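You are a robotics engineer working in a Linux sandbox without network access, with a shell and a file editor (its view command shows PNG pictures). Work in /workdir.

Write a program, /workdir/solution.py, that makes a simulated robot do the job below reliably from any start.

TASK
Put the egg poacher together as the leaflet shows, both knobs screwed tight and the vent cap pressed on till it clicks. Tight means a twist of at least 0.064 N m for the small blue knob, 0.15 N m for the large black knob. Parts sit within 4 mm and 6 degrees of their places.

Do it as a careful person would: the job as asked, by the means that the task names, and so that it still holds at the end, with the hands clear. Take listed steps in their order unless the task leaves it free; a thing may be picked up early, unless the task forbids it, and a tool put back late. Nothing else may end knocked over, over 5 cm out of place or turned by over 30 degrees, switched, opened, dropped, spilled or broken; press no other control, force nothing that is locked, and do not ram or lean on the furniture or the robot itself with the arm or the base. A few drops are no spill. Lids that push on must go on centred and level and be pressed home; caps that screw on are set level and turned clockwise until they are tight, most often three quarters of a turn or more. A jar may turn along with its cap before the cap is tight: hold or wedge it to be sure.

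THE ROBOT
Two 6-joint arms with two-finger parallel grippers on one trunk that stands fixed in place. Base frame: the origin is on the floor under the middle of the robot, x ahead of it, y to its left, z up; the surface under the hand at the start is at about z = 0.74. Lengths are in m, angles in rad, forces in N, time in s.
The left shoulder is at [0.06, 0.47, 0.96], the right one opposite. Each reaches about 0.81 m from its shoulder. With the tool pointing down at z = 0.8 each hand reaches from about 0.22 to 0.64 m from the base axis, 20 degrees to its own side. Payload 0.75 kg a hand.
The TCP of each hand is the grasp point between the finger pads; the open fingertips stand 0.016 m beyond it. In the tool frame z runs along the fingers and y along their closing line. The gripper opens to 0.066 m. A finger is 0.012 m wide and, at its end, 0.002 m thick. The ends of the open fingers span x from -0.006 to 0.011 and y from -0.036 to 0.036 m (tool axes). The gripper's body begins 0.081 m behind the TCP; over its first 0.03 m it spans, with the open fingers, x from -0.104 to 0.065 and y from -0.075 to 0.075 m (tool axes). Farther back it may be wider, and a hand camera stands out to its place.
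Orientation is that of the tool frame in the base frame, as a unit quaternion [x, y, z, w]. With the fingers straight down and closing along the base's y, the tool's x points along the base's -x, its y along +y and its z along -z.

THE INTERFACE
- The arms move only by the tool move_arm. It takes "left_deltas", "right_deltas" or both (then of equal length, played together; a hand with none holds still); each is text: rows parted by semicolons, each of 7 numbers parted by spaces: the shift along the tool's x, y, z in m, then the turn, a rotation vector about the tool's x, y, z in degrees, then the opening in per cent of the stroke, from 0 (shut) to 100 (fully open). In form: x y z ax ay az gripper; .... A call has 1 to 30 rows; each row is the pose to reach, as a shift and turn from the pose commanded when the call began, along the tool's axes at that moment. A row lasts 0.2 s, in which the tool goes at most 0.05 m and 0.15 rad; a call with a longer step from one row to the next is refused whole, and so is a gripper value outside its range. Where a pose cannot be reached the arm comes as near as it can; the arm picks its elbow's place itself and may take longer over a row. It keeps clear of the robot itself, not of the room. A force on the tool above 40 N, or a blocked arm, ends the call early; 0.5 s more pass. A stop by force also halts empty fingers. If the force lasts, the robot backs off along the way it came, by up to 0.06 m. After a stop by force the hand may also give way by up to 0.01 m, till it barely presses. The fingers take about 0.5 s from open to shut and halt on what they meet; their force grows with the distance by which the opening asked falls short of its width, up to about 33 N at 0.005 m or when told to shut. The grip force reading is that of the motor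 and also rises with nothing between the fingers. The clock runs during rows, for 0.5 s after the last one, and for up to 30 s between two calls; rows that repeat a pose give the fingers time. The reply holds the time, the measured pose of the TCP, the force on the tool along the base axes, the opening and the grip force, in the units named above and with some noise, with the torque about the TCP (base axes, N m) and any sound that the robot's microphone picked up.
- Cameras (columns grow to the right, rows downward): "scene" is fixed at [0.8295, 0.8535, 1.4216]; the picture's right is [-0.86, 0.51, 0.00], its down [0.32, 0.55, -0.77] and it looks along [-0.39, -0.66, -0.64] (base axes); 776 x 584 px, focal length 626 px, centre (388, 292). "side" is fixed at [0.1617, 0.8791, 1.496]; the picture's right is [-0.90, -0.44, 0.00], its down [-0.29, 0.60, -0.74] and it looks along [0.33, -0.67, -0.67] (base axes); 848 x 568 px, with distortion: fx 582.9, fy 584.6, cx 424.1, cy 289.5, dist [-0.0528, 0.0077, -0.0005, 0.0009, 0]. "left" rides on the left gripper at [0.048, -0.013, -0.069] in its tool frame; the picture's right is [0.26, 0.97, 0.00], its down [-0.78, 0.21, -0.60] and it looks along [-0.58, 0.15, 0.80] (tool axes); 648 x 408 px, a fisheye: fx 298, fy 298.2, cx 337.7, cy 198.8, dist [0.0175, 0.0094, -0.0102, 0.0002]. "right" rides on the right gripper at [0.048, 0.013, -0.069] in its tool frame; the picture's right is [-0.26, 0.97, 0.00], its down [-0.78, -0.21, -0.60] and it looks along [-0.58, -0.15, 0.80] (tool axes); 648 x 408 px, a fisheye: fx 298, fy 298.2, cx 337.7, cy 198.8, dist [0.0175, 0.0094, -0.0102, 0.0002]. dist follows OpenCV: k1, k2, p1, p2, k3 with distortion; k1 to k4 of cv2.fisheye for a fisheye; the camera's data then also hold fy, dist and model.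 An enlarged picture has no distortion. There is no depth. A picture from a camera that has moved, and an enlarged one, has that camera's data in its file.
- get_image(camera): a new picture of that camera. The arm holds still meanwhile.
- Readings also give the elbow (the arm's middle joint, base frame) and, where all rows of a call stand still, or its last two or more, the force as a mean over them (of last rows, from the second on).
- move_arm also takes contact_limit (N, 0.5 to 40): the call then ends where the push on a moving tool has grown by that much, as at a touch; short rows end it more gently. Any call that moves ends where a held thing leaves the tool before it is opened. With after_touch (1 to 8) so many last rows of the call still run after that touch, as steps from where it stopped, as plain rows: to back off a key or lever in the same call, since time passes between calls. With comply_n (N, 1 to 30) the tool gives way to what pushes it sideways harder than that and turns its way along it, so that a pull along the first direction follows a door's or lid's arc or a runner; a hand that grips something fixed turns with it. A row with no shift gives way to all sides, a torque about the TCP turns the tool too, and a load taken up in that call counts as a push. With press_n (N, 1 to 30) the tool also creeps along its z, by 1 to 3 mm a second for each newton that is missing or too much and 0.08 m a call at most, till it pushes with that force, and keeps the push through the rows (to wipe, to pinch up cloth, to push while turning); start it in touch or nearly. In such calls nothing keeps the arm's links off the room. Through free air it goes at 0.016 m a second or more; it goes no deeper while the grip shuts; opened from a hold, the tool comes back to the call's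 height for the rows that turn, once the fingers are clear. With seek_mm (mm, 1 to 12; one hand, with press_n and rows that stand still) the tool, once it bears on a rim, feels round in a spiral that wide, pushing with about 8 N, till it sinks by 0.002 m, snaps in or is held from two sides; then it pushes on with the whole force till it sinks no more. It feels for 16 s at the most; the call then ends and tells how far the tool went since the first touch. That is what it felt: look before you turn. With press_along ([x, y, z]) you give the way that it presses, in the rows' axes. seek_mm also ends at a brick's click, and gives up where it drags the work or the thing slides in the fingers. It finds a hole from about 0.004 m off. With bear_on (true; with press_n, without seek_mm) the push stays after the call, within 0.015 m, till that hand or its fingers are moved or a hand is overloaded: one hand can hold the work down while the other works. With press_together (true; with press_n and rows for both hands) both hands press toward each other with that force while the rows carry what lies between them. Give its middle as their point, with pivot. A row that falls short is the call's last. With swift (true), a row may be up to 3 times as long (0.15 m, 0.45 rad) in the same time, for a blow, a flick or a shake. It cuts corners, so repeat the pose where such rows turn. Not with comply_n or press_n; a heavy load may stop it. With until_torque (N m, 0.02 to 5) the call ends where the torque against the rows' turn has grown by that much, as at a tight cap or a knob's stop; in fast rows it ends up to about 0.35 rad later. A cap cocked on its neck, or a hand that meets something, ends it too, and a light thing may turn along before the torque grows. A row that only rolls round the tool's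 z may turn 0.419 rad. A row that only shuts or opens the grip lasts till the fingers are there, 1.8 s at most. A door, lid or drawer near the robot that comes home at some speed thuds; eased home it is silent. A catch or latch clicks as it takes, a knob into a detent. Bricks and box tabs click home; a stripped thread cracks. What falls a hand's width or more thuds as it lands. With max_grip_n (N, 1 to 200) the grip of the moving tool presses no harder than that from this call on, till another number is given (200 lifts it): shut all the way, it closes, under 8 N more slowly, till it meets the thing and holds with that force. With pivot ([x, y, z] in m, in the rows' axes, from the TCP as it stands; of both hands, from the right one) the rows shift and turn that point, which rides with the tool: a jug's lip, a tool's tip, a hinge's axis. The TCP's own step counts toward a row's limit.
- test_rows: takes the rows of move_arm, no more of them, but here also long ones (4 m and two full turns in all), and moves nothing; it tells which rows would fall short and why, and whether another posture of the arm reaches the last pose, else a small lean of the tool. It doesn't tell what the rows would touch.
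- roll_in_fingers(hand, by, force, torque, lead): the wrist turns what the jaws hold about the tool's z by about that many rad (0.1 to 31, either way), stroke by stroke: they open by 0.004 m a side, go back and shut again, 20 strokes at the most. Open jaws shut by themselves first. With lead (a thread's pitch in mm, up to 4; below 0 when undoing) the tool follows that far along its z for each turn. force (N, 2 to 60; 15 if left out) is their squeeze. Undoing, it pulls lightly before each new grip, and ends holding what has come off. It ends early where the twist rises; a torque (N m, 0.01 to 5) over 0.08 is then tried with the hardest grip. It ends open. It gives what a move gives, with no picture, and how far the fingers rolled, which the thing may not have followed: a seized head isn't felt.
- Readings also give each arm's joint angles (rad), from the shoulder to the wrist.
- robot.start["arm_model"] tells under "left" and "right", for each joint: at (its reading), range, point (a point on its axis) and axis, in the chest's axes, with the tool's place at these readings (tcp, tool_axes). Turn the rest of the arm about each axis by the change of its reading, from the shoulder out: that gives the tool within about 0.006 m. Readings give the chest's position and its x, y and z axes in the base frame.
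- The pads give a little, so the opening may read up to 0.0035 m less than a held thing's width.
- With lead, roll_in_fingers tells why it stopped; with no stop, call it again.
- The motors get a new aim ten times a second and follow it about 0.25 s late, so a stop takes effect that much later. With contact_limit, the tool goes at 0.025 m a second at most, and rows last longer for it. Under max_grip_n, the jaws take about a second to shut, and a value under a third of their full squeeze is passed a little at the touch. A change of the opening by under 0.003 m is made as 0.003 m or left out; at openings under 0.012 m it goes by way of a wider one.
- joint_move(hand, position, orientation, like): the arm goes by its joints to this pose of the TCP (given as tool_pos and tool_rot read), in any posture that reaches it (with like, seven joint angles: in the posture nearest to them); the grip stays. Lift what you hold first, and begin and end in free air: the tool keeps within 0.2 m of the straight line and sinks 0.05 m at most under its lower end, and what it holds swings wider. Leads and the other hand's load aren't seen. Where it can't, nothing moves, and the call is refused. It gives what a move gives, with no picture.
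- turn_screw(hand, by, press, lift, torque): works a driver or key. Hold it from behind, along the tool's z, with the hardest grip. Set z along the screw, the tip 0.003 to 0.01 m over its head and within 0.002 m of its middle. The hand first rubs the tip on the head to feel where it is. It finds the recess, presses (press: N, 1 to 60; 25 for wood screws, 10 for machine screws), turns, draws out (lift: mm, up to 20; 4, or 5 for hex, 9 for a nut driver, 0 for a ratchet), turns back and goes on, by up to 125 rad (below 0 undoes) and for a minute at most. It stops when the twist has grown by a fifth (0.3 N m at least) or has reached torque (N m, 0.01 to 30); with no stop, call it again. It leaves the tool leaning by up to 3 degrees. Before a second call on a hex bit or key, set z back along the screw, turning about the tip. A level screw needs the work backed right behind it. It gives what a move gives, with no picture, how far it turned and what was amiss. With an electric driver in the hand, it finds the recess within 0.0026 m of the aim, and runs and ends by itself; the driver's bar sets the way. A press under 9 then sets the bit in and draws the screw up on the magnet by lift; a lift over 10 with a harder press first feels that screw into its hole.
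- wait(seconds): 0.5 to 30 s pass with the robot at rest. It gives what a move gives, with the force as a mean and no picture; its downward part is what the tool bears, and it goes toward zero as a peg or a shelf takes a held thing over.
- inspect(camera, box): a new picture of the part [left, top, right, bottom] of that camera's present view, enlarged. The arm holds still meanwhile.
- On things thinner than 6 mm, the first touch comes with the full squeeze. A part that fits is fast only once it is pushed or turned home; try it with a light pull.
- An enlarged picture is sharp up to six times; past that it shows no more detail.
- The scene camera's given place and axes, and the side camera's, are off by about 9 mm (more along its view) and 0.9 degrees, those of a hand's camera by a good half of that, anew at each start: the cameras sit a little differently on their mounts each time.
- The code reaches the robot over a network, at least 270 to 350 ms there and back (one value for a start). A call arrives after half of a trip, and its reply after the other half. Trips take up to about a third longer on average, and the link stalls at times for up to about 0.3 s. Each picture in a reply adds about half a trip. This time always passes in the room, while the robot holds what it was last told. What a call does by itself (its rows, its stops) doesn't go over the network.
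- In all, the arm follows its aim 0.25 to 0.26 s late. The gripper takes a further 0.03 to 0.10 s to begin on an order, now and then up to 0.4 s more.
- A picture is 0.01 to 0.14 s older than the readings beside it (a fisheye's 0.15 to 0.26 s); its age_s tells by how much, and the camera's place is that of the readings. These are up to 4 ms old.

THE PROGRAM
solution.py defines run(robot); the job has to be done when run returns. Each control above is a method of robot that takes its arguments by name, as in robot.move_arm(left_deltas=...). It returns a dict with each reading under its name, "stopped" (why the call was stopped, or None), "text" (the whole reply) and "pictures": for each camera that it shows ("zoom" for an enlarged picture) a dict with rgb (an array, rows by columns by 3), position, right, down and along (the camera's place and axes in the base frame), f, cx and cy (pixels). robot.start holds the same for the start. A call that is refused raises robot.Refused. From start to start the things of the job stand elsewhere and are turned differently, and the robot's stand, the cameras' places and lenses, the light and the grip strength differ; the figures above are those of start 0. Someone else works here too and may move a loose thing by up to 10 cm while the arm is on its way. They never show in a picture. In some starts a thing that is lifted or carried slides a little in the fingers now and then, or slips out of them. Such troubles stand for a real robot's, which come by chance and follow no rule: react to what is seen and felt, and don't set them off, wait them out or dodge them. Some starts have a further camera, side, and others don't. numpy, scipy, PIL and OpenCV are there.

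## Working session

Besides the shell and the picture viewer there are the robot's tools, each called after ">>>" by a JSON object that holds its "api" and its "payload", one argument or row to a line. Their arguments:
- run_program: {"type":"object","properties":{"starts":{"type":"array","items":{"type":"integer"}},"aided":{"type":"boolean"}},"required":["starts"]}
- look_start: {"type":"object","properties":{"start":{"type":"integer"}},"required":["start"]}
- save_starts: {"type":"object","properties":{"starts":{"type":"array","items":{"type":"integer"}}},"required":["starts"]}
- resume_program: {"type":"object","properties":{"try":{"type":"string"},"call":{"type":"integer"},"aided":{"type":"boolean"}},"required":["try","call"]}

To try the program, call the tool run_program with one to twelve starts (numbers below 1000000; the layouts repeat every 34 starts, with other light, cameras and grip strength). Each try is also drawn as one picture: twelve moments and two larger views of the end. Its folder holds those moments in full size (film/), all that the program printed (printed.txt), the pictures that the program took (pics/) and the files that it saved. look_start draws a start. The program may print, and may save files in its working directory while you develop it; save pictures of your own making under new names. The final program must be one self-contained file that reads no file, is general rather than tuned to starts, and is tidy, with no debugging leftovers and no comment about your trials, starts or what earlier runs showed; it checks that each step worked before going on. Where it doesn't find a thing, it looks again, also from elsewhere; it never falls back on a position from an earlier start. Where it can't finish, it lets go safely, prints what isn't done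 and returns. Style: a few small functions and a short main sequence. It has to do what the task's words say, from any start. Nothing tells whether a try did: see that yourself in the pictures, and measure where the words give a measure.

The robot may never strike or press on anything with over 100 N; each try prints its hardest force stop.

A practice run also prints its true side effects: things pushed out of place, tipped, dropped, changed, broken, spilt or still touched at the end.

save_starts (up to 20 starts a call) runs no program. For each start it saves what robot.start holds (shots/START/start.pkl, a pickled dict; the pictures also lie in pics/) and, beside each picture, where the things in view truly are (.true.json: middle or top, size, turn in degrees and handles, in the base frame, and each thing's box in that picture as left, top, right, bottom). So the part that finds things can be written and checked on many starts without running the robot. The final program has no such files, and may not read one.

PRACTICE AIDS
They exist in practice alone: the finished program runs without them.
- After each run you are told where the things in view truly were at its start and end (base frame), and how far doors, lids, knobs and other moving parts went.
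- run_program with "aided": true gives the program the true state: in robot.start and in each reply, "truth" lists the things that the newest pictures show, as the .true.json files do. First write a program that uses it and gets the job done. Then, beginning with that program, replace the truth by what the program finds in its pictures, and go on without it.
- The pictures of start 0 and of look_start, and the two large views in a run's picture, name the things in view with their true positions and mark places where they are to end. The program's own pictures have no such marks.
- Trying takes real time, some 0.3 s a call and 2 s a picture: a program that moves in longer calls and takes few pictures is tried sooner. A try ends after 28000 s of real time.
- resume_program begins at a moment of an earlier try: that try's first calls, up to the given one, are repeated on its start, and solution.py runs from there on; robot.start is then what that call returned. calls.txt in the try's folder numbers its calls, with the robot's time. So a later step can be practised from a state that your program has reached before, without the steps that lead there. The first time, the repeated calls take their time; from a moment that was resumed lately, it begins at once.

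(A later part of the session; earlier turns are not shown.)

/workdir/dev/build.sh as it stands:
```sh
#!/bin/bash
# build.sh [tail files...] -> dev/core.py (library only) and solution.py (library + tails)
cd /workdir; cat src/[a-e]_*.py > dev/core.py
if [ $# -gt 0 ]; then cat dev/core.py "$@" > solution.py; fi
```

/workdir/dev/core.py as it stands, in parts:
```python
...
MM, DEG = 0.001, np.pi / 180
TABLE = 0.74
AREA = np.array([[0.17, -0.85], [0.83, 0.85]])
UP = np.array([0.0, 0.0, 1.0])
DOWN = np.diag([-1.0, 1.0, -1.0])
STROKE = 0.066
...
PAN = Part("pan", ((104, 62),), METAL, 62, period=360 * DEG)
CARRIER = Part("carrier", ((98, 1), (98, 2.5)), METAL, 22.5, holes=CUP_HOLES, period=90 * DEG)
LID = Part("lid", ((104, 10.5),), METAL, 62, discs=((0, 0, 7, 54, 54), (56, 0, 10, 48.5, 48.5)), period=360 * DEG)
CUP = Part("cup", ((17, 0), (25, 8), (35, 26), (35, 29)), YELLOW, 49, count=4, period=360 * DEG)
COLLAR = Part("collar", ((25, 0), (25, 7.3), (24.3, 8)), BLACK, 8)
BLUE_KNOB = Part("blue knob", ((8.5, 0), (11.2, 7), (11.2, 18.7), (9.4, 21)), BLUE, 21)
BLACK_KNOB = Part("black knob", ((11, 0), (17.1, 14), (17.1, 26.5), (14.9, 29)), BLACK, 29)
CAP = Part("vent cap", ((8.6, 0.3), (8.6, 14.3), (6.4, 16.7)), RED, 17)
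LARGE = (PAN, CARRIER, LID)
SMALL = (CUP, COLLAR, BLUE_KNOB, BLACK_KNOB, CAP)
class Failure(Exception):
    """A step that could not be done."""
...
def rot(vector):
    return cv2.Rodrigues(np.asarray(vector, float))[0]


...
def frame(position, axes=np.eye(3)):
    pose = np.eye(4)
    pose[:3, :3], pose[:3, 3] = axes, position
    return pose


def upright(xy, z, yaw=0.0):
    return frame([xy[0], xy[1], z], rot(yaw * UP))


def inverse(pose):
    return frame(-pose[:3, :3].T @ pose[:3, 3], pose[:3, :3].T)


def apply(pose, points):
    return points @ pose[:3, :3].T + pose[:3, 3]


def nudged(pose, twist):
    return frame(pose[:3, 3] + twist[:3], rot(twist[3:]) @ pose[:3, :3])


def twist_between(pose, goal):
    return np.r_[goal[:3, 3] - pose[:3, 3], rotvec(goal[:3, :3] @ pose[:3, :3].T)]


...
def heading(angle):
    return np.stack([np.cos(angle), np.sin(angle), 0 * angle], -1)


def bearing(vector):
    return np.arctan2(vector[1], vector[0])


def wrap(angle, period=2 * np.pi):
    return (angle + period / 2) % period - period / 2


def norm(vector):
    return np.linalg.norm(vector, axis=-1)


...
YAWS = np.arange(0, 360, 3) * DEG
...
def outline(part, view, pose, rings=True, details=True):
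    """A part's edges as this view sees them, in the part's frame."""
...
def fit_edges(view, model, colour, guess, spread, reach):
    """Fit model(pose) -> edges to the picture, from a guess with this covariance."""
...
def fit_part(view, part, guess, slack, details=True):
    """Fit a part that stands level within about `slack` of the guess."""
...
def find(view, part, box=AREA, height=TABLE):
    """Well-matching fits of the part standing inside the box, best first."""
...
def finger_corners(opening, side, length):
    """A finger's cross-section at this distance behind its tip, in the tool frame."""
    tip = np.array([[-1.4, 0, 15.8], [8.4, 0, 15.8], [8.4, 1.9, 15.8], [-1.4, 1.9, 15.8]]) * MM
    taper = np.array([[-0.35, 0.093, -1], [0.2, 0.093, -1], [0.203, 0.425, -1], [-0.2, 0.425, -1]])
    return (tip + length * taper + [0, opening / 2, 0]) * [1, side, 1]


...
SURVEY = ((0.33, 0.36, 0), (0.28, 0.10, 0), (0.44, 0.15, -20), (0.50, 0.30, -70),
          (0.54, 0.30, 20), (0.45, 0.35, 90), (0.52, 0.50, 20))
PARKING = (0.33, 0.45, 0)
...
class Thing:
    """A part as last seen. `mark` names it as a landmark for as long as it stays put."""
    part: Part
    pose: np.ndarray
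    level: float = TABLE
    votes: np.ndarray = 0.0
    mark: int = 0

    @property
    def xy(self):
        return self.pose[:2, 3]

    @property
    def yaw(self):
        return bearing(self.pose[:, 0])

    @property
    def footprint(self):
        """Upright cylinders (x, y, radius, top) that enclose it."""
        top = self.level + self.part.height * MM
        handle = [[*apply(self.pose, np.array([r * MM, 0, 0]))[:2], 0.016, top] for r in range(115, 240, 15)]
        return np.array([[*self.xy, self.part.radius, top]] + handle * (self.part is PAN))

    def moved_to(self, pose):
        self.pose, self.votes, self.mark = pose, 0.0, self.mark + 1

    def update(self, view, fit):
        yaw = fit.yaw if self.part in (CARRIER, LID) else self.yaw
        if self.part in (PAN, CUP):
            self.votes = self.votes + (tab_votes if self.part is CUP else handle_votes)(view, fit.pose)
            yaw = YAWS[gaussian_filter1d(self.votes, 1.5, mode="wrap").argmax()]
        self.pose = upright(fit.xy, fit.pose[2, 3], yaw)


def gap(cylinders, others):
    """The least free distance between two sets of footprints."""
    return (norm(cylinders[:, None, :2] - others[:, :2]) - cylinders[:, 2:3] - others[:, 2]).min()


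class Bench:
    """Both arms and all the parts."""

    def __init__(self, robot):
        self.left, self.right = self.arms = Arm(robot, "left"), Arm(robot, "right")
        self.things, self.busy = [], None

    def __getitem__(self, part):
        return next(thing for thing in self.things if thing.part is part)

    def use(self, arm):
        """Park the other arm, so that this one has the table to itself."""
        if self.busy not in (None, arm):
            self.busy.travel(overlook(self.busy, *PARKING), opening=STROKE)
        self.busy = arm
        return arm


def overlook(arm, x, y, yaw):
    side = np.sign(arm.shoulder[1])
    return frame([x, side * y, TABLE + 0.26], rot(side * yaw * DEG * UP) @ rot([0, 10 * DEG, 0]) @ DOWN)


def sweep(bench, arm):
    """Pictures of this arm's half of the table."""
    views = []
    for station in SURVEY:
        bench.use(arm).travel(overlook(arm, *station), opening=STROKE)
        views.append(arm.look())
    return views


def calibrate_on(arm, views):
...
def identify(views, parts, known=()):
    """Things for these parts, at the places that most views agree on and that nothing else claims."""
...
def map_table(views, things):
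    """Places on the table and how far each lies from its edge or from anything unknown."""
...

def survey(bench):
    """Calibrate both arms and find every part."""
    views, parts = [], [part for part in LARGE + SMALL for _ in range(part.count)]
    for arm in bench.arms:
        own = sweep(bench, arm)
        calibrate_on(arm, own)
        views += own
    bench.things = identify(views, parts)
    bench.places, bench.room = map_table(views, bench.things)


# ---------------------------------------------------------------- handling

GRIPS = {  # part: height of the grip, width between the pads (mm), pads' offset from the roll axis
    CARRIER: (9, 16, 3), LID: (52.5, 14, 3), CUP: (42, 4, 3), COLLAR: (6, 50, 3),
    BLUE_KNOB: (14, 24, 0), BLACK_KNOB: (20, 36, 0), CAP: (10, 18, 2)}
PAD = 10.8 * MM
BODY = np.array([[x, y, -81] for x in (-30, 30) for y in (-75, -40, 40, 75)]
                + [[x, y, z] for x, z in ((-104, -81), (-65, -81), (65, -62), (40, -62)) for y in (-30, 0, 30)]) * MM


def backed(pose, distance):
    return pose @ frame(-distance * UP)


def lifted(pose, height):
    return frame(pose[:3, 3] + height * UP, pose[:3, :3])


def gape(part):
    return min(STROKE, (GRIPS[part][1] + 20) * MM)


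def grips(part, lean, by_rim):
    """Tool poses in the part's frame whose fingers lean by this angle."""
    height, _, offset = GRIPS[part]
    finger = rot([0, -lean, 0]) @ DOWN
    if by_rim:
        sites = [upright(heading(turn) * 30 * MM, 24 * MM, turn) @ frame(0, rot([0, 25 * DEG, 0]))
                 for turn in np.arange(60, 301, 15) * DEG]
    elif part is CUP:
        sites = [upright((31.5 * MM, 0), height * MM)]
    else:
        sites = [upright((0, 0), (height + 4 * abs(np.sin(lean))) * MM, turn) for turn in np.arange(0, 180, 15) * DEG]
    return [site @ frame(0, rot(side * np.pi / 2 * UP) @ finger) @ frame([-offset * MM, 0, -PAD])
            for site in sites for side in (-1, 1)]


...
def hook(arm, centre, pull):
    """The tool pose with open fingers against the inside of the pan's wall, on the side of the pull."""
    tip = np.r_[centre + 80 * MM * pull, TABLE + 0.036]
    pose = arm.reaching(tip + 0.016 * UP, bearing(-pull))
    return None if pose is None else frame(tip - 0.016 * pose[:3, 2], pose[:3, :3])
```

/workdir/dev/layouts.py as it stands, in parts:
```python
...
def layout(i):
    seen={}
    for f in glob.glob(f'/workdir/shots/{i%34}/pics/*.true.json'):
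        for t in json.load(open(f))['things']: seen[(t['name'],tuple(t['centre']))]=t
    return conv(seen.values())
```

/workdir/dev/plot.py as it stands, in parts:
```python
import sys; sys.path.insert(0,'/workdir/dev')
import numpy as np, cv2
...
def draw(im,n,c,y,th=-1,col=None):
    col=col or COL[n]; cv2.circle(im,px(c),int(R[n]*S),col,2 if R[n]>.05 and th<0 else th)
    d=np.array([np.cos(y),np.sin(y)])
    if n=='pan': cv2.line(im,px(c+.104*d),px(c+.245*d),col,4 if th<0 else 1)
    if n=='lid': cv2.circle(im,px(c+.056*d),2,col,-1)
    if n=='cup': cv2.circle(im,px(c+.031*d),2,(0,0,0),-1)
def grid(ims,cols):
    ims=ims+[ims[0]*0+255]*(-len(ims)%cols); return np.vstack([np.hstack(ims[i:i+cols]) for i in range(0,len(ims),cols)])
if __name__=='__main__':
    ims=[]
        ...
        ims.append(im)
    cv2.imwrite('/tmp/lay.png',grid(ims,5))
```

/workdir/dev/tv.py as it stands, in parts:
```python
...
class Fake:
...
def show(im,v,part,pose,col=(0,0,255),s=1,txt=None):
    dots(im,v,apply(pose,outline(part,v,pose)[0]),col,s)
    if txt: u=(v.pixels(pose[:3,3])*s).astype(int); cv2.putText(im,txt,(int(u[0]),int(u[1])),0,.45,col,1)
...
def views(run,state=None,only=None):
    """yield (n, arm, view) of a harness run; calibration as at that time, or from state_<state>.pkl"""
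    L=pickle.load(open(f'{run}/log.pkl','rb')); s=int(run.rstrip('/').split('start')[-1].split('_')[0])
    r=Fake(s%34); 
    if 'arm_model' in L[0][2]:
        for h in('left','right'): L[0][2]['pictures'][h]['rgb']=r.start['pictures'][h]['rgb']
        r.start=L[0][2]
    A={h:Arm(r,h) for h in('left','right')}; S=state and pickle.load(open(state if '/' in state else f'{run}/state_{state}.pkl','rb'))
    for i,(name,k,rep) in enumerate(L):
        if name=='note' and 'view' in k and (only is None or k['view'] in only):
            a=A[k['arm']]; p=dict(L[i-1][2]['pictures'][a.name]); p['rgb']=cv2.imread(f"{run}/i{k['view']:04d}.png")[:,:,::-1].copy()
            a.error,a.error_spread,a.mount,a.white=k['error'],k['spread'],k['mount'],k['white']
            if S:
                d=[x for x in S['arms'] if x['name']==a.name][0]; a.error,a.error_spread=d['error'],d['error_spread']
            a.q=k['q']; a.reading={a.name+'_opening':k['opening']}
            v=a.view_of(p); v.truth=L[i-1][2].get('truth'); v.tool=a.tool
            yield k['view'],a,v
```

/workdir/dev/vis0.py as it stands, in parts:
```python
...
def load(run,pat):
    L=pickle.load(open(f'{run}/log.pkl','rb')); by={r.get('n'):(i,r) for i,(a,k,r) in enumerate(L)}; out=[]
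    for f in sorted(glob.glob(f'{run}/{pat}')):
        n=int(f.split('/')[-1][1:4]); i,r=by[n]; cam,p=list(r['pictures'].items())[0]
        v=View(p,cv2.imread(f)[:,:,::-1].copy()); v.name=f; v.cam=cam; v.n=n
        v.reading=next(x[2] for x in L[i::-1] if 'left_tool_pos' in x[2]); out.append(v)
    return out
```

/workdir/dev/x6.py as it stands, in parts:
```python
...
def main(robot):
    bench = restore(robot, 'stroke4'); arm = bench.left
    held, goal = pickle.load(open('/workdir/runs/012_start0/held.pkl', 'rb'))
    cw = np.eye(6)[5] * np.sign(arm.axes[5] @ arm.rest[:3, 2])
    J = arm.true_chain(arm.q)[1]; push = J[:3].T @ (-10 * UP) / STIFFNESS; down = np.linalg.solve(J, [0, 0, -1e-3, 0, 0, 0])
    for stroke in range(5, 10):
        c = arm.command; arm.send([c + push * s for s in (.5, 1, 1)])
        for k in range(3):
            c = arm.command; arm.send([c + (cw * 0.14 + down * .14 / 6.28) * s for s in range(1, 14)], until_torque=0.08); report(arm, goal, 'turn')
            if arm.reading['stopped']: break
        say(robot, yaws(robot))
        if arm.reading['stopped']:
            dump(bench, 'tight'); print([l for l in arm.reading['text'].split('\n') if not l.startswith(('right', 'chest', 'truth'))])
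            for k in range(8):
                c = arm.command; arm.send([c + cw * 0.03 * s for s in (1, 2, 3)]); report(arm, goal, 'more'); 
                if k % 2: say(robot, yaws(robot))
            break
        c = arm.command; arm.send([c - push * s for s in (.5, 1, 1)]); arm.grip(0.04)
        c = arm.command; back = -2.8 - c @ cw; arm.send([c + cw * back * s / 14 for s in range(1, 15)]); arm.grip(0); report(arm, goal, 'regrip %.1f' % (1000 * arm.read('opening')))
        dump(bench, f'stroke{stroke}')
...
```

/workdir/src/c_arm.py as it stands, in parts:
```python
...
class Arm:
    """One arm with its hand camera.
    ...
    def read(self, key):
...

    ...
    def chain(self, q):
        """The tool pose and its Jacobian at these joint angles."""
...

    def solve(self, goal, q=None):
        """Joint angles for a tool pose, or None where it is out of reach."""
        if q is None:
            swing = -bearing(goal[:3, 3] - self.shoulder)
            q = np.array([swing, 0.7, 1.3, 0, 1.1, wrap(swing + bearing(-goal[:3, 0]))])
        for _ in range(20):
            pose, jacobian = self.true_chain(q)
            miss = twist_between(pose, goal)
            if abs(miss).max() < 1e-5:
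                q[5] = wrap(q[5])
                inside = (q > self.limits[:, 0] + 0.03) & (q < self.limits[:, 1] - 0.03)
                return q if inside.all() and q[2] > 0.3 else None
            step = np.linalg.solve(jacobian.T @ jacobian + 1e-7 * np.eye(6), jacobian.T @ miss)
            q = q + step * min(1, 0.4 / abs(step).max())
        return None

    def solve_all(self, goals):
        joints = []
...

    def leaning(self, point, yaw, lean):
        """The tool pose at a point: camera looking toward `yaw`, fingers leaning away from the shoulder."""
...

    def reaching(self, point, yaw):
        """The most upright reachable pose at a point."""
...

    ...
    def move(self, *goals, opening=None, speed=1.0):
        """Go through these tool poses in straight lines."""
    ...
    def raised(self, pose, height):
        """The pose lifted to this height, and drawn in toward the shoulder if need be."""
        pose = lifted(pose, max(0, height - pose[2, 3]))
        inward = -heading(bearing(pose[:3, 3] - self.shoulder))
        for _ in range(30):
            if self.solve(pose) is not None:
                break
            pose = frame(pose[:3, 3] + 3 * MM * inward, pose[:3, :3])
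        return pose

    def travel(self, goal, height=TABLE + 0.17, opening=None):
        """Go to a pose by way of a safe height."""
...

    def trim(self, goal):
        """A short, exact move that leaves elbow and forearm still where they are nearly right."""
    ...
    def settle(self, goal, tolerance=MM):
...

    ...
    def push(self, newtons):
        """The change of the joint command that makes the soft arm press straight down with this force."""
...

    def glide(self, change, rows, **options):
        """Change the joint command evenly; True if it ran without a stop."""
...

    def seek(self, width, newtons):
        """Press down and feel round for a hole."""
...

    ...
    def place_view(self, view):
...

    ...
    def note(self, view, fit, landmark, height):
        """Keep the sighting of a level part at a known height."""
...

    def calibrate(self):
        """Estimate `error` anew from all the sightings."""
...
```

```bash
cd /workdir; python3 - <<'EOF'
s=open('src/d_bench.py').read()
s=s.replace('''    votes: np.ndarray = 0.0
    mark: int = 0
''','''    votes: np.ndarray = 0.0
    mark: int = 0
    fitted: bool = False
''')
s=s.replace('''    def moved_to(self, pose):
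        self.pose, self.votes, self.mark = pose, 0.0, self.mark + 1
''','''    def moved_to(self, pose):
        self.pose, self.level = upright(pose[:2, 3], pose[2, 3], bearing(pose[:, 0])), pose[2, 3]
        self.votes, self.mark = 0.0, self.mark + 1
''')
s=s.replace('''            yaw = YAWS[gaussian_filter1d(self.votes, 1.5, mode="wrap").argmax()]
''','''            smooth = gaussian_filter1d(self.votes, 1.5, mode="wrap")
            if smooth.max() > 0.03:
                near = abs(wrap(YAWS - YAWS[smooth.argmax()])) < 20 * DEG
                yaw = bearing(near * np.maximum(smooth - 0.6 * smooth.max(), 0) @ heading(YAWS))
''')
s=s.replace('''        self.things, self.busy = [], None
''','''        self.things, self.busy = [], None
        self.places, self.room, self.reserved = np.zeros((0, 2)), np.zeros(0), np.zeros((0, 4))
''')
s=s.replace('''    def use(self, arm):''','''    def footprints(self, *spared):
        return np.vstack([thing.footprint for thing in self.things if thing not in spared])

    def use(self, arm):''')
s=s.replace("""    return (norm(cylinders[:, None, :2] - others[:, :2]) - cylinders[:, 2:3] - others[:, 2]).min()
""","""    return (norm(cylinders[:, None, :2] - others[:, :2]) - cylinders[:, 2:3] - others[:, 2]).min()


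def swept(cylinders, shift):
    \"\"\"The footprints that these pass through on a straight shift.\"\"\"
    return np.vstack([cylinders + np.r_[share * shift, 0, 0] for share in np.linspace(0, 1, 21)])
""")
s=s.replace('''def survey(bench):
    """Calibrate both arms and find every part."""
    views, parts = [], [part for part in LARGE + SMALL for _ in range(part.count)]
    for arm in bench.arms:
        own = sweep(bench, arm)
        calibrate_on(arm, own)
        views += own
    bench.things = identify(views, parts)
    bench.places, bench.room = map_table(views, bench.things)
''','''def survey(bench):
    """Calibrate both arms and find every part, looking from new stations until none is missing."""
    parts = [part for part in LARGE + SMALL for _ in range(part.count)]
    views = {arm: [] for arm in bench.arms}
    for turn in (0, 30, -30):
        for arm in bench.arms:
            views[arm] += sweep(bench, arm, turn)
            calibrate_on(arm, views[arm])
        bench.things = identify(sum(views.values(), []), parts)
        if len(bench.things) == len(parts):
            bench.places, bench.room = map_table(sum(views.values(), []), bench.things)
            return
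    raise Failure("not all the parts are in sight")


def sight(bench, arm, thing, view, slack):
    """Update a thing from a view in which it stands within `slack` of where it was; False if it doesn't show."""
    part = thing.part
    if slack < 0.01:
        fits = [fit_part(view, part, upright(thing.xy, thing.level, thing.yaw), slack)]
        fits = [fit for fit in fits if fit.match > 0.3 and fit.shown > 0.2]
    else:
        others = bench.footprints(thing, *(other for other in bench.things if other.level > thing.level + 0.01))
        fits = find(view, part, thing.xy + np.array([[-slack], [slack]]), thing.level)
        fits = [fit for fit in fits if thing.level > TABLE + 0.01 or gap(np.array([[*fit.xy, part.radius]]), others) > -0.02]
    if not fits:
        return False
    fit = max(fits, key=lambda fit: fit.match - norm(fit.xy - thing.xy))
    if norm(fit.xy - thing.xy) > 0.02:
        thing.moved_to(upright(fit.xy, thing.level, thing.yaw))
    if part in LARGE and fit.match > 0.4:
        arm.note(view, fit, f"{part.name} {thing.mark}", thing.level)
        seen = inverse(view.camera) @ fit.pose
        arm.calibrate()
        arm.place_view(view)
        fit.pose = view.camera @ seen
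    thing.update(view, fit)
    return True


def look_at(bench, arm, thing, turn=0):
    """A view of a thing from above, with the camera swung round it by `turn` degrees."""
    yaw = bearing(thing.pose[:3, 3] - arm.shoulder) + turn * DEG
    point = np.r_[thing.xy, thing.level + (0.17 if thing.part in LARGE else 0.13)] - 0.02 * heading(yaw)
    bench.use(arm).travel(arm.raised(arm.leaning(point, yaw, 0), 0), max(point[2], TABLE + 0.17), STROKE)
    return arm.look()


def search(bench, thing):
    """Find a thing anew: from three sides near where it was, then all over the table."""
    arm = min(bench.arms, key=lambda arm: norm(thing.xy - arm.shoulder[:2]))
    for turn in (0, 70, -70):
        view = look_at(bench, arm, thing, turn)
        if sight(bench, arm, thing, view, 0.13):
            return
    views = [view for arm in bench.arms for view in sweep(bench, arm, 15)]
    found = identify(views, [thing.part], [other for other in bench.things if other is not thing])
    if not found:
        raise Failure(f"the {thing.part.name} is nowhere in sight")
    thing.moved_to(upright(found[0].xy, TABLE, found[0].yaw))
''')
s=s.replace('''def sweep(bench, arm):''','''def sweep(bench, arm, turn):''').replace('''    for station in SURVEY:
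        bench.use(arm).travel(overlook(arm, *station), opening=STROKE)''','''    for x, y, yaw in SURVEY:
        bench.use(arm).travel(overlook(arm, x, y, yaw + turn), opening=STROKE)''')
open('src/d_bench.py','w').write(s)
s=open('src/c_arm.py').read()
s=s.replace("        for _ in range(30):\n            if self.solve(pose) is not None:\n                break\n            pose = frame(pose[:3, 3] + 3 * MM * inward, pose[:3, :3])\n",
"""        for distance in np.cumsum(np.arange(30)) * MM:
            drawn = frame(pose[:3, 3] + distance * inward, pose[:3, :3])
            if self.solve(drawn) is not None:
                return drawn
""")
open('src/c_arm.py','w').write(s)
EOF
cat > src/e_handling.py <<'EOF'
# ---------------------------------------------------------------- handling

GRIPS = {  # part: height of the grip, width between the pads (mm), pads' offset from the roll axis
    CARRIER: (9, 16, 3), LID: (52.5, 14, 3), CUP: (42, 4, 3), COLLAR: (6, 50, 3),
    BLUE_KNOB: (12, 24, 0), BLACK_KNOB: (19, 36, 0), CAP: (10, 18, 2)}
PAD = 10.8 * MM
BODY = np.array([[x, y, -81] for x in (-30, 30) for y in (-75, -40, 40, 75)]
                + [[x, y, z] for x, z in ((-104, -81), (-65, -81), (65, -62), (40, -62)) for y in (-30, 0, 30)]) * MM


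def gape(part):
    return min(STROKE, (GRIPS[part][1] + 20) * MM)


def grips(part, lean, by_rim):
    """Tool poses in the part's frame whose fingers lean by this angle."""
    height, _, offset = GRIPS[part]
    finger = rot([0, -lean, 0]) @ DOWN
    if by_rim:
        sites = [upright(heading(turn) * 30.5 * MM, 23 * MM, turn) @ frame(0, rot([0, 20 * DEG, 0]))
                 for turn in np.arange(60, 301, 15) * DEG]
    elif part is CUP:
        sites = [upright((31.5 * MM, 0), height * MM)]
    else:
        sites = [upright((0, 0), (height + 4 * abs(np.sin(lean))) * MM, turn) for turn in np.arange(0, 180, 15) * DEG]
    return [site @ frame(0, rot(side * np.pi / 2 * UP) @ finger) @ frame([-offset * MM, 0, -PAD])
            for site in sites for side in (-1, 1)]


def clearance(bench, tool, thing):
    """How far the open hand stays from the furniture and from the things other than this one."""
    fingers = [finger_corners(gape(thing.part), side, length) for side in (-1, 1) for length in np.arange(0, 0.08, 0.015)]
    points = apply(tool, np.vstack(fingers + [BODY]))
    x, y, radius, top = bench.footprints(thing).T
    beside = norm(points[:, None, :2] - np.c_[x, y]) - radius
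    body = points[-len(BODY):]
    leaflet = 0.72 + 0.3 * (body[:, 2] - TABLE) - body[:, 0] + np.maximum(0, abs(body[:, 1] - 0.2) - 0.33)
    platform = np.maximum(points[:, 0] - 0.195, points[:, 2] - TABLE - 0.05)
    return min(np.maximum(beside, points[:, 2:] - top).min(), body[:, 2].min() - TABLE, leaflet.min(), platform.min())


def reaches(arm, tool):
    """Joint angles at a tool pose if the arm also has room to come and go there, else None."""
    joints = arm.solve_all([tool, backed(tool, 0.03), lifted(tool, 0.01)])
    return None if joints is None else joints[0]


def best_grip(bench, arms, thing, most_lean, suits=None, by_rim=False):
    """The arm and the most upright clear grip that reach a thing and suit its seat; None if there is none."""
    for lean in np.arange(0, most_lean + 1, 4) * DEG:
        for arm in arms:
            options = []
            for grip in grips(thing.part, lean, by_rim) + grips(thing.part, -lean, by_rim) * int(0 < lean < 21 * DEG):
                tool = thing.pose @ grip
                free = 1 if thing.level > TABLE + 0.01 else clearance(bench, tool, thing)
                q = reaches(arm, tool) if free > 6 * MM and arm.may_reach(tool) else None
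                if q is not None:
                    options.append((min(free, 0.02) / 0.01 - abs(q[5]) - abs(q[3]) + min(q[2], 0.7), len(options), grip))
            for _, _, grip in sorted(options, reverse=True):
                if suits is None or suits(arm, inverse(grip)):
                    return arm, grip
    return None


def must_see(bench, arm, thing, view, slack):
    if not sight(bench, arm, thing, view, slack):
        raise Failure(f"the {thing.part.name} is not where it was")


def pick(bench, thing, choose):
    """Steer the fingers round a thing and lift it a little. choose(arms) gives an arm and a grip."""
    part, choice = thing.part, choose(bench.arms)
    if choice is None:
        raise Failure(f"no grip reaches the {part.name}")
    arm, grip = choice
    above = arm.raised(backed(thing.pose @ grip, 0.05), thing.level + (0.17 if part in LARGE else 0.13))
    bench.use(arm).travel(above, opening=STROKE)
    must_see(bench, arm, thing, arm.look(), 0.13 if thing.level < TABLE + 0.01 else 6 * MM)
    choice = choose([arm])
    if choice is None:
        raise Failure(f"the {part.name} is out of reach now")
    grip = choice[1]
    arm.travel(arm.raised(backed(thing.pose @ grip, 0.045), 0), above[2, 3])
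    must_see(bench, arm, thing, arm.look(), 5 * MM)
    arm.move(backed(thing.pose @ grip, 0.02), opening=gape(part))
    sight(bench, arm, thing, arm.look(), 2 * MM)
    arm.trim(backed(thing.pose @ grip, 0.008))
    arm.settle(thing.pose @ grip)
    arm.load, arm.held = thing, inverse(arm.tool) @ thing.pose
    arm.grip(0)
    arm.move(arm.raised(lifted(arm.tool, 0.02), 0))
    measure_load(arm, arm.look())
    return arm


def measure_load(arm, view):
    """Measure anew how the load lies in the hand, and blank it out of the view."""
    part = arm.load.part
    if arm.read("opening") < (GRIPS[part][1] * 0.8 - 2) * MM:
        raise Failure(f"the {part.name} is not in the hand")
    tilt = 0.15 if part is CUP else 0.04
    spread = np.diag([2.5 * MM, 2.5 * MM, 1.5 * MM, tilt, tilt, 0.1]) ** 2
    fit = fit_edges(view, lambda pose: outline(part, view, pose), part.colour, arm.tool @ arm.held, spread, 18)
    if fit.match > 0.3:
        arm.held = inverse(arm.tool) @ fit.pose
    view.hide_part(part, arm.tool @ arm.held)
    return view


def holding_at(arm, pose):
    """The tool pose that puts the load at this pose."""
    return pose @ inverse(arm.held)


def carry(bench, arm, pose):
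    """Take the load to a pose, just high enough to clear what lies on the way."""
    now, part = arm.tool @ arm.held, arm.load.part
    way = swept(np.array([[*now[:2, 3], max(part.radius, 0.04), 0]]), (pose - now)[:2, 3])
    tops = [cylinder[3] for cylinder in bench.footprints(arm.load) if gap(way, cylinder[None]) < 0.02]
    arm.travel(arm.raised(holding_at(arm, pose), 0), max(tops + [TABLE]) + 0.035 + arm.tool[2, 3] - now[2, 3])


def let_go(arm, rise=0.05):
    """Open the fingers a little and draw the hand back."""
    arm.load.moved_to(arm.tool @ arm.held)
    arm.grip(min(STROKE, arm.read("opening") + 11 * MM))
    arm.load = None
    arm.move(arm.raised(backed(arm.tool, 0.02), 0), arm.raised(backed(arm.tool, rise), 0))


def free_place(bench, arm):
    """The nearest clear place on the table where the load can be set down and taken again upright."""
    thing, places = arm.load, bench.places
    others = np.vstack([bench.footprints(thing), bench.reserved])
    free = np.minimum(bench.room, (norm(places[:, None] - others[:, :2]) - others[:, 2]).min(1)) - thing.part.radius
    reach = norm(places - arm.shoulder[:2]) + 0.03 * (thing.part is CUP)
    cost = norm(places - thing.xy) + 4 * np.maximum(0, 0.04 - free) + 2 * np.maximum(0, reach - 0.52)
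    usable = (free > 0.012) & (reach > 0.28) & (reach < 0.57)
    for xy in places[usable][np.argsort(cost[usable])]:
        swing = bearing(xy - arm.shoulder[:2]) - bearing(thing.xy - arm.shoulder[:2])
        pose = upright(xy, TABLE, thing.yaw + swing)
        tool = holding_at(arm, pose)
        if clearance(bench, tool, thing) > 0.012 and reaches(arm, tool) is not None:
            return pose
    return upright(thing.xy, thing.level, thing.yaw)


def put_down(bench, arm):
    thing, pose = arm.load, free_place(bench, arm)
    carry(bench, arm, lifted(pose, 0.025))
    measure_load(arm, arm.look())
    for height in (0.008, -0.001, -0.001):
        arm.trim(holding_at(arm, lifted(pose, height)))
    let_go(arm)
    thing.moved_to(pose)


def set_aside(bench, thing):
    """Move a thing to a free place within upright reach, with a leaning hand if it lies far off."""
    put_down(bench, pick(bench, thing, lambda arms: best_grip(bench, arms, thing, 44, by_rim=thing.part is CUP)))


EOF
cat > src/f_task.py <<'EOF'
# ---------------------------------------------------------------- the pan

WORK = np.array([0.32, 0.03])


def hook(arm, centre, pull):
    """The tool pose with open fingers against the inside of the pan's wall, on the side of the pull."""
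    tip = np.r_[centre + 80 * MM * pull, TABLE + 0.036]
    pose = arm.reaching(tip + 0.016 * UP, bearing(-pull))
    if pose is None:
        raise Failure("the pan is out of reach")
    return frame(tip - 0.016 * pose[:3, 2], pose[:3, :3])


def in_the_way(bench, pan):
    """The things that the pan would run into on its way to the work place."""
    bench.reserved = swept(pan.footprint, WORK - pan.xy)
    blocking = []
    for thing in bench.things:
        own = pan.footprint[:1 if thing.part is LID else None]
        closest = gap(thing.footprint, swept(own, WORK - pan.xy))
        if thing is not pan and closest < min(0.012, gap(thing.footprint, own) - 0.003):
            blocking.append(thing)
    return sorted(blocking, key=lambda thing: thing.part.radius)


def drag_pan(bench, pan):
    """Hook the fingers into the pan and draw it to the work place."""
    pull = (WORK - pan.xy) / norm(WORK - pan.xy)
    arm = min(bench.arms, key=lambda arm: max(norm(xy + 0.08 * pull - arm.shoulder[:2]) for xy in (pan.xy, WORK)))
    bench.use(arm).travel(arm.raised(hook(arm, pan.xy, pull), TABLE + 0.19), opening=STROKE)
    expected = pan.xy
    must_see(bench, arm, pan, arm.look(), 0.13)
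    if norm(pan.xy - expected) > 0.02:
        return
    pull = (WORK - pan.xy) / norm(WORK - pan.xy)
    start = hook(arm, pan.xy - 0.012 * pull, pull)
    arm.move(arm.raised(lifted(start, 0.045), 0), start, opening=0.03)
    arm.move(hook(arm, WORK - min(0.01, norm(WORK - pan.xy)) * pull, pull), speed=0.3)
    arm.trim(hook(arm, WORK, pull))
    end = hook(arm, WORK - 0.012 * pull, pull)
    arm.move(end, arm.raised(end, TABLE + 0.08))
    arm.move(arm.raised(end, TABLE + 0.19), opening=STROKE)
    pan.moved_to(upright(WORK, TABLE, pan.yaw))
    must_see(bench, arm, pan, arm.look(), 0.06)


def bring_pan(bench, pan):
    """Clear the way and bring the pan to where both hands can work upright."""
    for _ in range(4):
        if norm(WORK - pan.xy) < 8 * MM:
            pan.fitted = True
            return
        for thing in in_the_way(bench, pan):
            persist(bench, thing, set_aside)
        drag_pan(bench, pan)
    raise Failure("the pan doesn't come to the work place")


# ---------------------------------------------------------------- assembly

SEATS = {  # part: what it sits on, its foot's distance from that one's axis and its height on it, its way in (mm)
    CARRIER: (PAN, 0, 46, 16), BLUE_KNOB: (CARRIER, 0, 14.5, 8), CUP: (CARRIER, 56, -23.5, 26),
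    LID: (PAN, 0, 51.5, 10.5), COLLAR: (LID, 0, 46, 16), BLACK_KNOB: (LID, 0, 54, 8), CAP: (LID, 56, 48.5, 8)}
TWISTS = {BLUE_KNOB: 0.064, BLACK_KNOB: 0.15}
ROLL = 2.8


def seats(bench, part):
    """The poses that the part may end in, in the frame of what it sits on."""
    base, radius, height, _ = SEATS[part]
    if part is CUP:
        poses = [upright(heading(turn) * radius * MM, height * MM, turn) for turn in np.arange(45, 360, 90) * DEG]
        taken = np.array([thing.xy for thing in bench.things if thing.part is CUP and thing.fitted] + [(0, 0)])
        return [pose for pose in poses if norm(taken - (bench[base].pose @ pose)[:2, 3]).min() > 0.03]
    return [upright((radius * MM, 0), height * MM, turn) for turn in np.arange(0, 2 * np.pi - 0.01, part.period or 10 * DEG)]


def tipped(arm, pose, lean):
    """A pose leaning a little toward the shoulder, which lengthens the arm's reach."""
    return nudged(pose, np.r_[0, 0, 0, np.cross(heading(bearing(pose[:3, 3] - arm.shoulder)), UP) * lean])


def best_seat(bench, arm, part, held):
    """The seat that suits a part held like this best, in the frame of what it sits on; None if none is in reach."""
    base, options = bench[SEATS[part][0]].pose, []
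    for seat in seats(bench, part):
        for lean in np.array([0, 3, 6] if part is CUP else [0]) * DEG:
            pose = tipped(arm, base @ seat, lean)
            tool = pose @ inverse(held)
            joints = arm.solve_all([tool, lifted(tool, (SEATS[part][3] + 5) * MM)])
            if joints is not None:
                roll = joints[0] @ arm.clockwise
                cost = (-norm(pose[:2, 3] - bench.right.shoulder[:2]) if part is CUP else
                        tool[:3, 0] @ -base[:3, 0] if part is CAP else abs(roll + ROLL) if part in TWISTS else abs(roll))
                options.append((cost, len(options), inverse(base) @ pose))
                break
    return min(options)[2] if options else None


def fetch(bench, thing):
    """Take a thing in a grip that also reaches its seat; first bring it nearer if there is no such grip."""
    def choose(arms):
        return best_grip(bench, arms, thing, 20 if thing.part in LARGE else 0,
                         lambda arm, held: best_seat(bench, arm, thing.part, held) is not None)

    if choose(bench.arms) is None:
        set_aside(bench, thing)
    if thing.part in LARGE and choose(bench.arms):
        arm, pan = choose(bench.arms)[0], bench[PAN]
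        for turn in (-50, 50):
            must_see(bench, arm, pan, look_at(bench, arm, pan, turn), 0.05)
    return pick(bench, thing, choose)


def sight_base(bench, arm, base, view):
    for thing in bench.things:
        if thing.fitted and thing.part in SMALL and SEATS[thing.part][0] is base.part:
            view.hide_part(thing.part, thing.pose)
    must_see(bench, arm, base, view, 3 * MM)


def offer(bench, arm):
    """Hold the load just above the way in to its seat, steered by the camera; returns the seat's pose."""
    part = arm.load.part
    base, way_in = bench[SEATS[part][0]], SEATS[part][3] * MM
    seat = best_seat(bench, arm, part, arm.held)
    if seat is None:
        raise Failure(f"the seat of the {part.name} is out of reach")
    carry(bench, arm, lifted(base.pose @ seat, way_in + 0.025))
    for height in (0.010, 0.003):
        view = measure_load(arm, arm.look())
        if part in SMALL:
            sight_base(bench, arm, base, view)
        arm.settle(holding_at(arm, lifted(base.pose @ seat, way_in + height)), 0.7 * MM)
    return base.pose @ seat


def height_over(arm, seat):
    return (arm.tool @ arm.held - seat)[2, 3]


def lower(arm, seat):
    """Lower the load into its seat, feeling for the way in where it catches."""
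    height = height_over(arm, seat)
    while height > 0:
        height = max(height - 8 * MM, -MM)
        arm.trim(holding_at(arm, lifted(seat, height)))
        if height_over(arm, seat) > height + 5 * MM:
            break
    if height_over(arm, seat) > 3 * MM:
        arm.seek(5, 8)
    if height_over(arm, seat) > 4 * MM:
        raise Failure(f"the {arm.load.part.name} doesn't go in")


def regrip(arm, tool):
    """Let go of a knob, roll the hand back and take the knob again."""
    arm.grip(gape(arm.load.part))
    arm.move(tool)
    arm.settle(tool, 1.5 * MM)
    arm.grip(0)


def screw(arm, seat):
    """Run a knob down its stud stroke by stroke, bearing on it so that the work doesn't turn along."""
    part, start = arm.load.part, holding_at(arm, seat)
    arm.seek(4, 6)
    for _ in range(12):
        turning = arm.clockwise * (ROLL - arm.command @ arm.clockwise)
        if not arm.glide(turning, 20, until_torque=0.06):
            break
        arm.glide(-arm.push(6), 2)
        regrip(arm, start)
        arm.glide(arm.push(6), 2)
    else:
        raise Failure(f"the {part.name} doesn't take the thread")
    regrip(arm, start)
    tighten(arm)


def tighten(arm):
    arm.glide(arm.push(18), 3)
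    arm.glide(arm.clockwise * 1.5, 30, until_torque=1.3 * TWISTS[arm.load.part])


def press_on(arm, seat):
    """Press the cap on until it clicks."""
    arm.seek(4, 30)


def check_seated(bench, arm, thing, seat):
    arm.move(arm.raised(arm.tool, thing.level + (0.17 if thing.part in LARGE else 0.10)), opening=STROKE)
    must_see(bench, arm, thing, arm.look(), 3 * MM)
    if norm(thing.xy - seat[:2, 3]) > 4 * MM:
        raise Failure(f"the {thing.part.name} doesn't sit in its place")
    thing.fitted = True


def install(bench, thing):
    arm = fetch(bench, thing)
    seat = offer(bench, arm)
    (screw if thing.part in TWISTS else press_on if thing.part is CAP else lower)(arm, seat)
    let_go(arm)
    thing.moved_to(seat)
    for other in bench.things:
        other.mark += other.fitted
    check_seated(bench, arm, thing, seat)


def persist(bench, thing, step):
    """Try a step on a thing several times; after a failure free the hand and find the thing anew."""
    for _ in range(4):
        try:
            return step(bench, thing)
        except Failure as trouble:
            print(f"Trying again, as {trouble}.")
            free_hand(bench)
            search(bench, thing)
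    raise Failure(f"the {thing.part.name} could not be handled")


def free_hand(bench):
    """Set down what the busy hand still holds and raise the hand."""
    arm = bench.busy
    if arm.load and arm.read("opening") > 1.5 * MM:
        put_down(bench, arm)
    arm.load = None
    arm.move(arm.raised(arm.tool, TABLE + 0.2))


def in_order(bench, parts):
    return [thing for part in parts
            for thing in sorted(bench.things, key=lambda thing: norm(thing.xy - bench.left.shoulder[:2])) if thing.part is part]
EOF
python3 - <<'EOF'
s=open('/workdir/src/c_arm.py').read()
s=s.replace('''    def solve(self, goal, q=None):
        """Joint angles for a tool pose, or None where it is out of reach."""
''','''    def may_reach(self, goal):
        return norm(backed(goal, 0.2)[:3, 3] - self.shoulder) < 0.62

    def solve(self, goal, q=None):
        """Joint angles for a tool pose, or None where it is out of reach."""
        if not self.may_reach(goal):
            return None
''')
open('/workdir/src/c_arm.py','w').write(s)
s=open('/workdir/src/e_handling.py').read()
s=s.replace("if free > 6 * MM and arm.may_reach(tool) else None","if free > 6 * MM else None")
open('/workdir/src/e_handling.py','w').write(s)
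EOF
sed -i 's/\[a-e\]_/[a-f]_/' dev/build.sh; bash dev/build.sh
cat > dev/mock.py <<'EOF'
"""Kinematic dry run of the planning on all layouts: python3 dev/mock.py [starts]"""
import sys,time,traceback; sys.path.insert(0,'/workdir/dev')
import core; from tv import *; import plot
N={v:k for k,v in P.items()}
class W: pass
def setup(i,jitter=0):
    b=Bench(Fake(i%34)); rng=np.random.default_rng(i); W.rows=0; W.calls=0; W.looks=0; W.log=[]; W.b=b; W.minclear=(1,'')
    b.things=[Thing(P[n],upright(c,TABLE,y)) for n,c,y in layout(i) if n in P]
    for part in LARGE+SMALL:
        if not any(t.part is part for t in b.things): b.things.append(Thing(part,upright((.3,-.6+.06*SMALL.index(part)),TABLE)))
    for k in range(jitter):
        t=b.things[rng.integers(len(b.things))]
        for _ in range(50):
            old=t.pose; t.pose=upright(t.xy+heading(rng.uniform(0,7))[:2]*rng.uniform(.03,.1),TABLE,t.yaw)
            if gap(t.footprint,b.footprints(t))>.005 and t.xy[0]-t.part.radius>.2 and t.xy[0]+t.part.radius<(.72 if t.xy[1]>-.1 else .8) and min(norm(t.xy-a.shoulder[:2]) for a in b.arms)<max(.68,min(norm(old[:2,3]-a.shoulder[:2]) for a in b.arms)): break
            t.pose=old
    g=np.stack(np.meshgrid(*(np.arange(*s,.01) for s in AREA.T),indexing='ij'),-1).reshape(-1,2); ys=np.vstack([t.footprint for t in b.things])
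    b.places=g; b.room=np.minimum.reduce([g[:,0]-.195,.72-g[:,0]+.08*(g[:,1]<-.15),(ys[:,1]+ys[:,2]).max()+.03-g[:,1],g[:,1]-(ys[:,1]-ys[:,2]).min()+.05])
    for a in b.arms: a.reading={'stopped':None,'text':'',a.name+'_opening':STROKE}; a.q=a.command=a.solve(overlook(a,*PARKING)); a.turned=0
    return b
def send(self,commands,opening=None,**o):
    assert len(commands)<=30; W.rows+=len(commands); W.calls+=1; self.asked=self.asked if opening is None else opening
    P_=[self.chain(c)[0] for c in [self.command]+list(commands)]
    for a,b in zip(P_,P_[1:]): t=twist_between(a,b); assert norm(t[:3])<.15 and norm(t[3:])<.45,t
    for c in commands:
        T=self.chain(c)[0]
        if self.load and self.asked==0 and self.load.part is not PAN:
            pose=T@self.held
            for t in W.b.things:
                if t is not self.load and not t.fitted:
                    for x,y,r,top in t.footprint:
                        d=max(norm(pose[:2,3]-[x,y])-r-self.load.part.radius,pose[2,3]-top)
                        if d<W.minclear[0]: W.minclear=(d,f'{self.load.part.name} vs {t.part.name}')
    self.q=self.command=commands[-1].copy(); self.sag=np.zeros(6)
    self.reading={'stopped':None,'text':'click',self.name+'_opening':max(self.asked,GRIPS[self.load.part][1]*MM if self.load else 0)}
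    if 'until_torque' in o:
        self.turned+=1
        if self.turned%8 in(7,0): self.reading['stopped']='torque'
core.PLAY*=0; Arm.send=send; Arm.push=lambda s,n:np.zeros(6)
class V:
    def hide_part(s,*a): pass
def look(s): W.looks+=1; return V()
Arm.look=look; core.sight=lambda *a:True; core.measure_load=lambda a,v:v
_pd=core.put_down
def pd(b,a):
    t=a.load; o=t.xy; lean=np.degrees(np.arccos(-a.tool[2,2])); _pd(b,a); W.log.append('%s:%s(%d)%dcm'%(a.name[0],N[t.part],lean,100*norm(t.xy-o)))
core.put_down=pd
_of=core.offer
def of(b,a):
    s=_of(b,a); lean=np.degrees(np.arccos(min(1,-a.tool[2,2])))
    if lean>1 or (a.name=='right')!=(a.load.part in(LID,COLLAR,BLACK_KNOB,CAP)): W.log.append('>%s:%s(%d)'%(a.name[0],N[a.load.part],lean))
    return s
core.offer=of
if __name__=='__main__':
    ims=[]
    for i in map(int,sys.argv[1:]) if sys.argv[1:] else range(34):
        b=setup(i,0 if i<34 else 3); t0=time.time(); im=plot.base(str(i))
        for t in b.things: plot.draw(im,N[t.part],t.xy,t.yaw,1)
        try:
            persist(b,b[PAN],bring_pan)
            for t in b.things: plot.draw(im,N[t.part],t.xy,t.yaw)
            W.log.append('|')
            for t in in_order(b,SEATS): persist(b,t,install)
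        except Failure as e: W.log.append('FAIL '+str(e))
        except Exception: traceback.print_exc()
        print(i,' '.join(W.log),'| %ds %d looks cpu %.0f clear %.0f %s'%(W.rows*.2+W.calls*.85,W.looks,time.time()-t0,W.minclear[0]*1000,W.minclear[1])); ims.append(im)
    cv2.imwrite('/tmp/lay.png',plot.grid(ims,5))
EOF
export OMP_NUM_THREADS=1; python3 dev/mock.py 0 5 10 2>&1 | tail -40
```

```text
Trying again, as a pose is out of the left arm's reach.
0 | FAIL a pose is out of the left arm's reach | 305s 45 looks cpu 3 clear 26 carrier vs cup
5 l:carrier(0)7cm | >l:cup(1) l:cup(20)16cm l:cup(25)21cm r:cap(20)13cm | 638s 96 looks cpu 11 clear 15 carrier vs cup
10 | l:blue(12)11cm >l:cup(1) l:cup(20)23cm >r:lid(12) | 582s 86 looks cpu 10 clear 48 carrier vs cup
```

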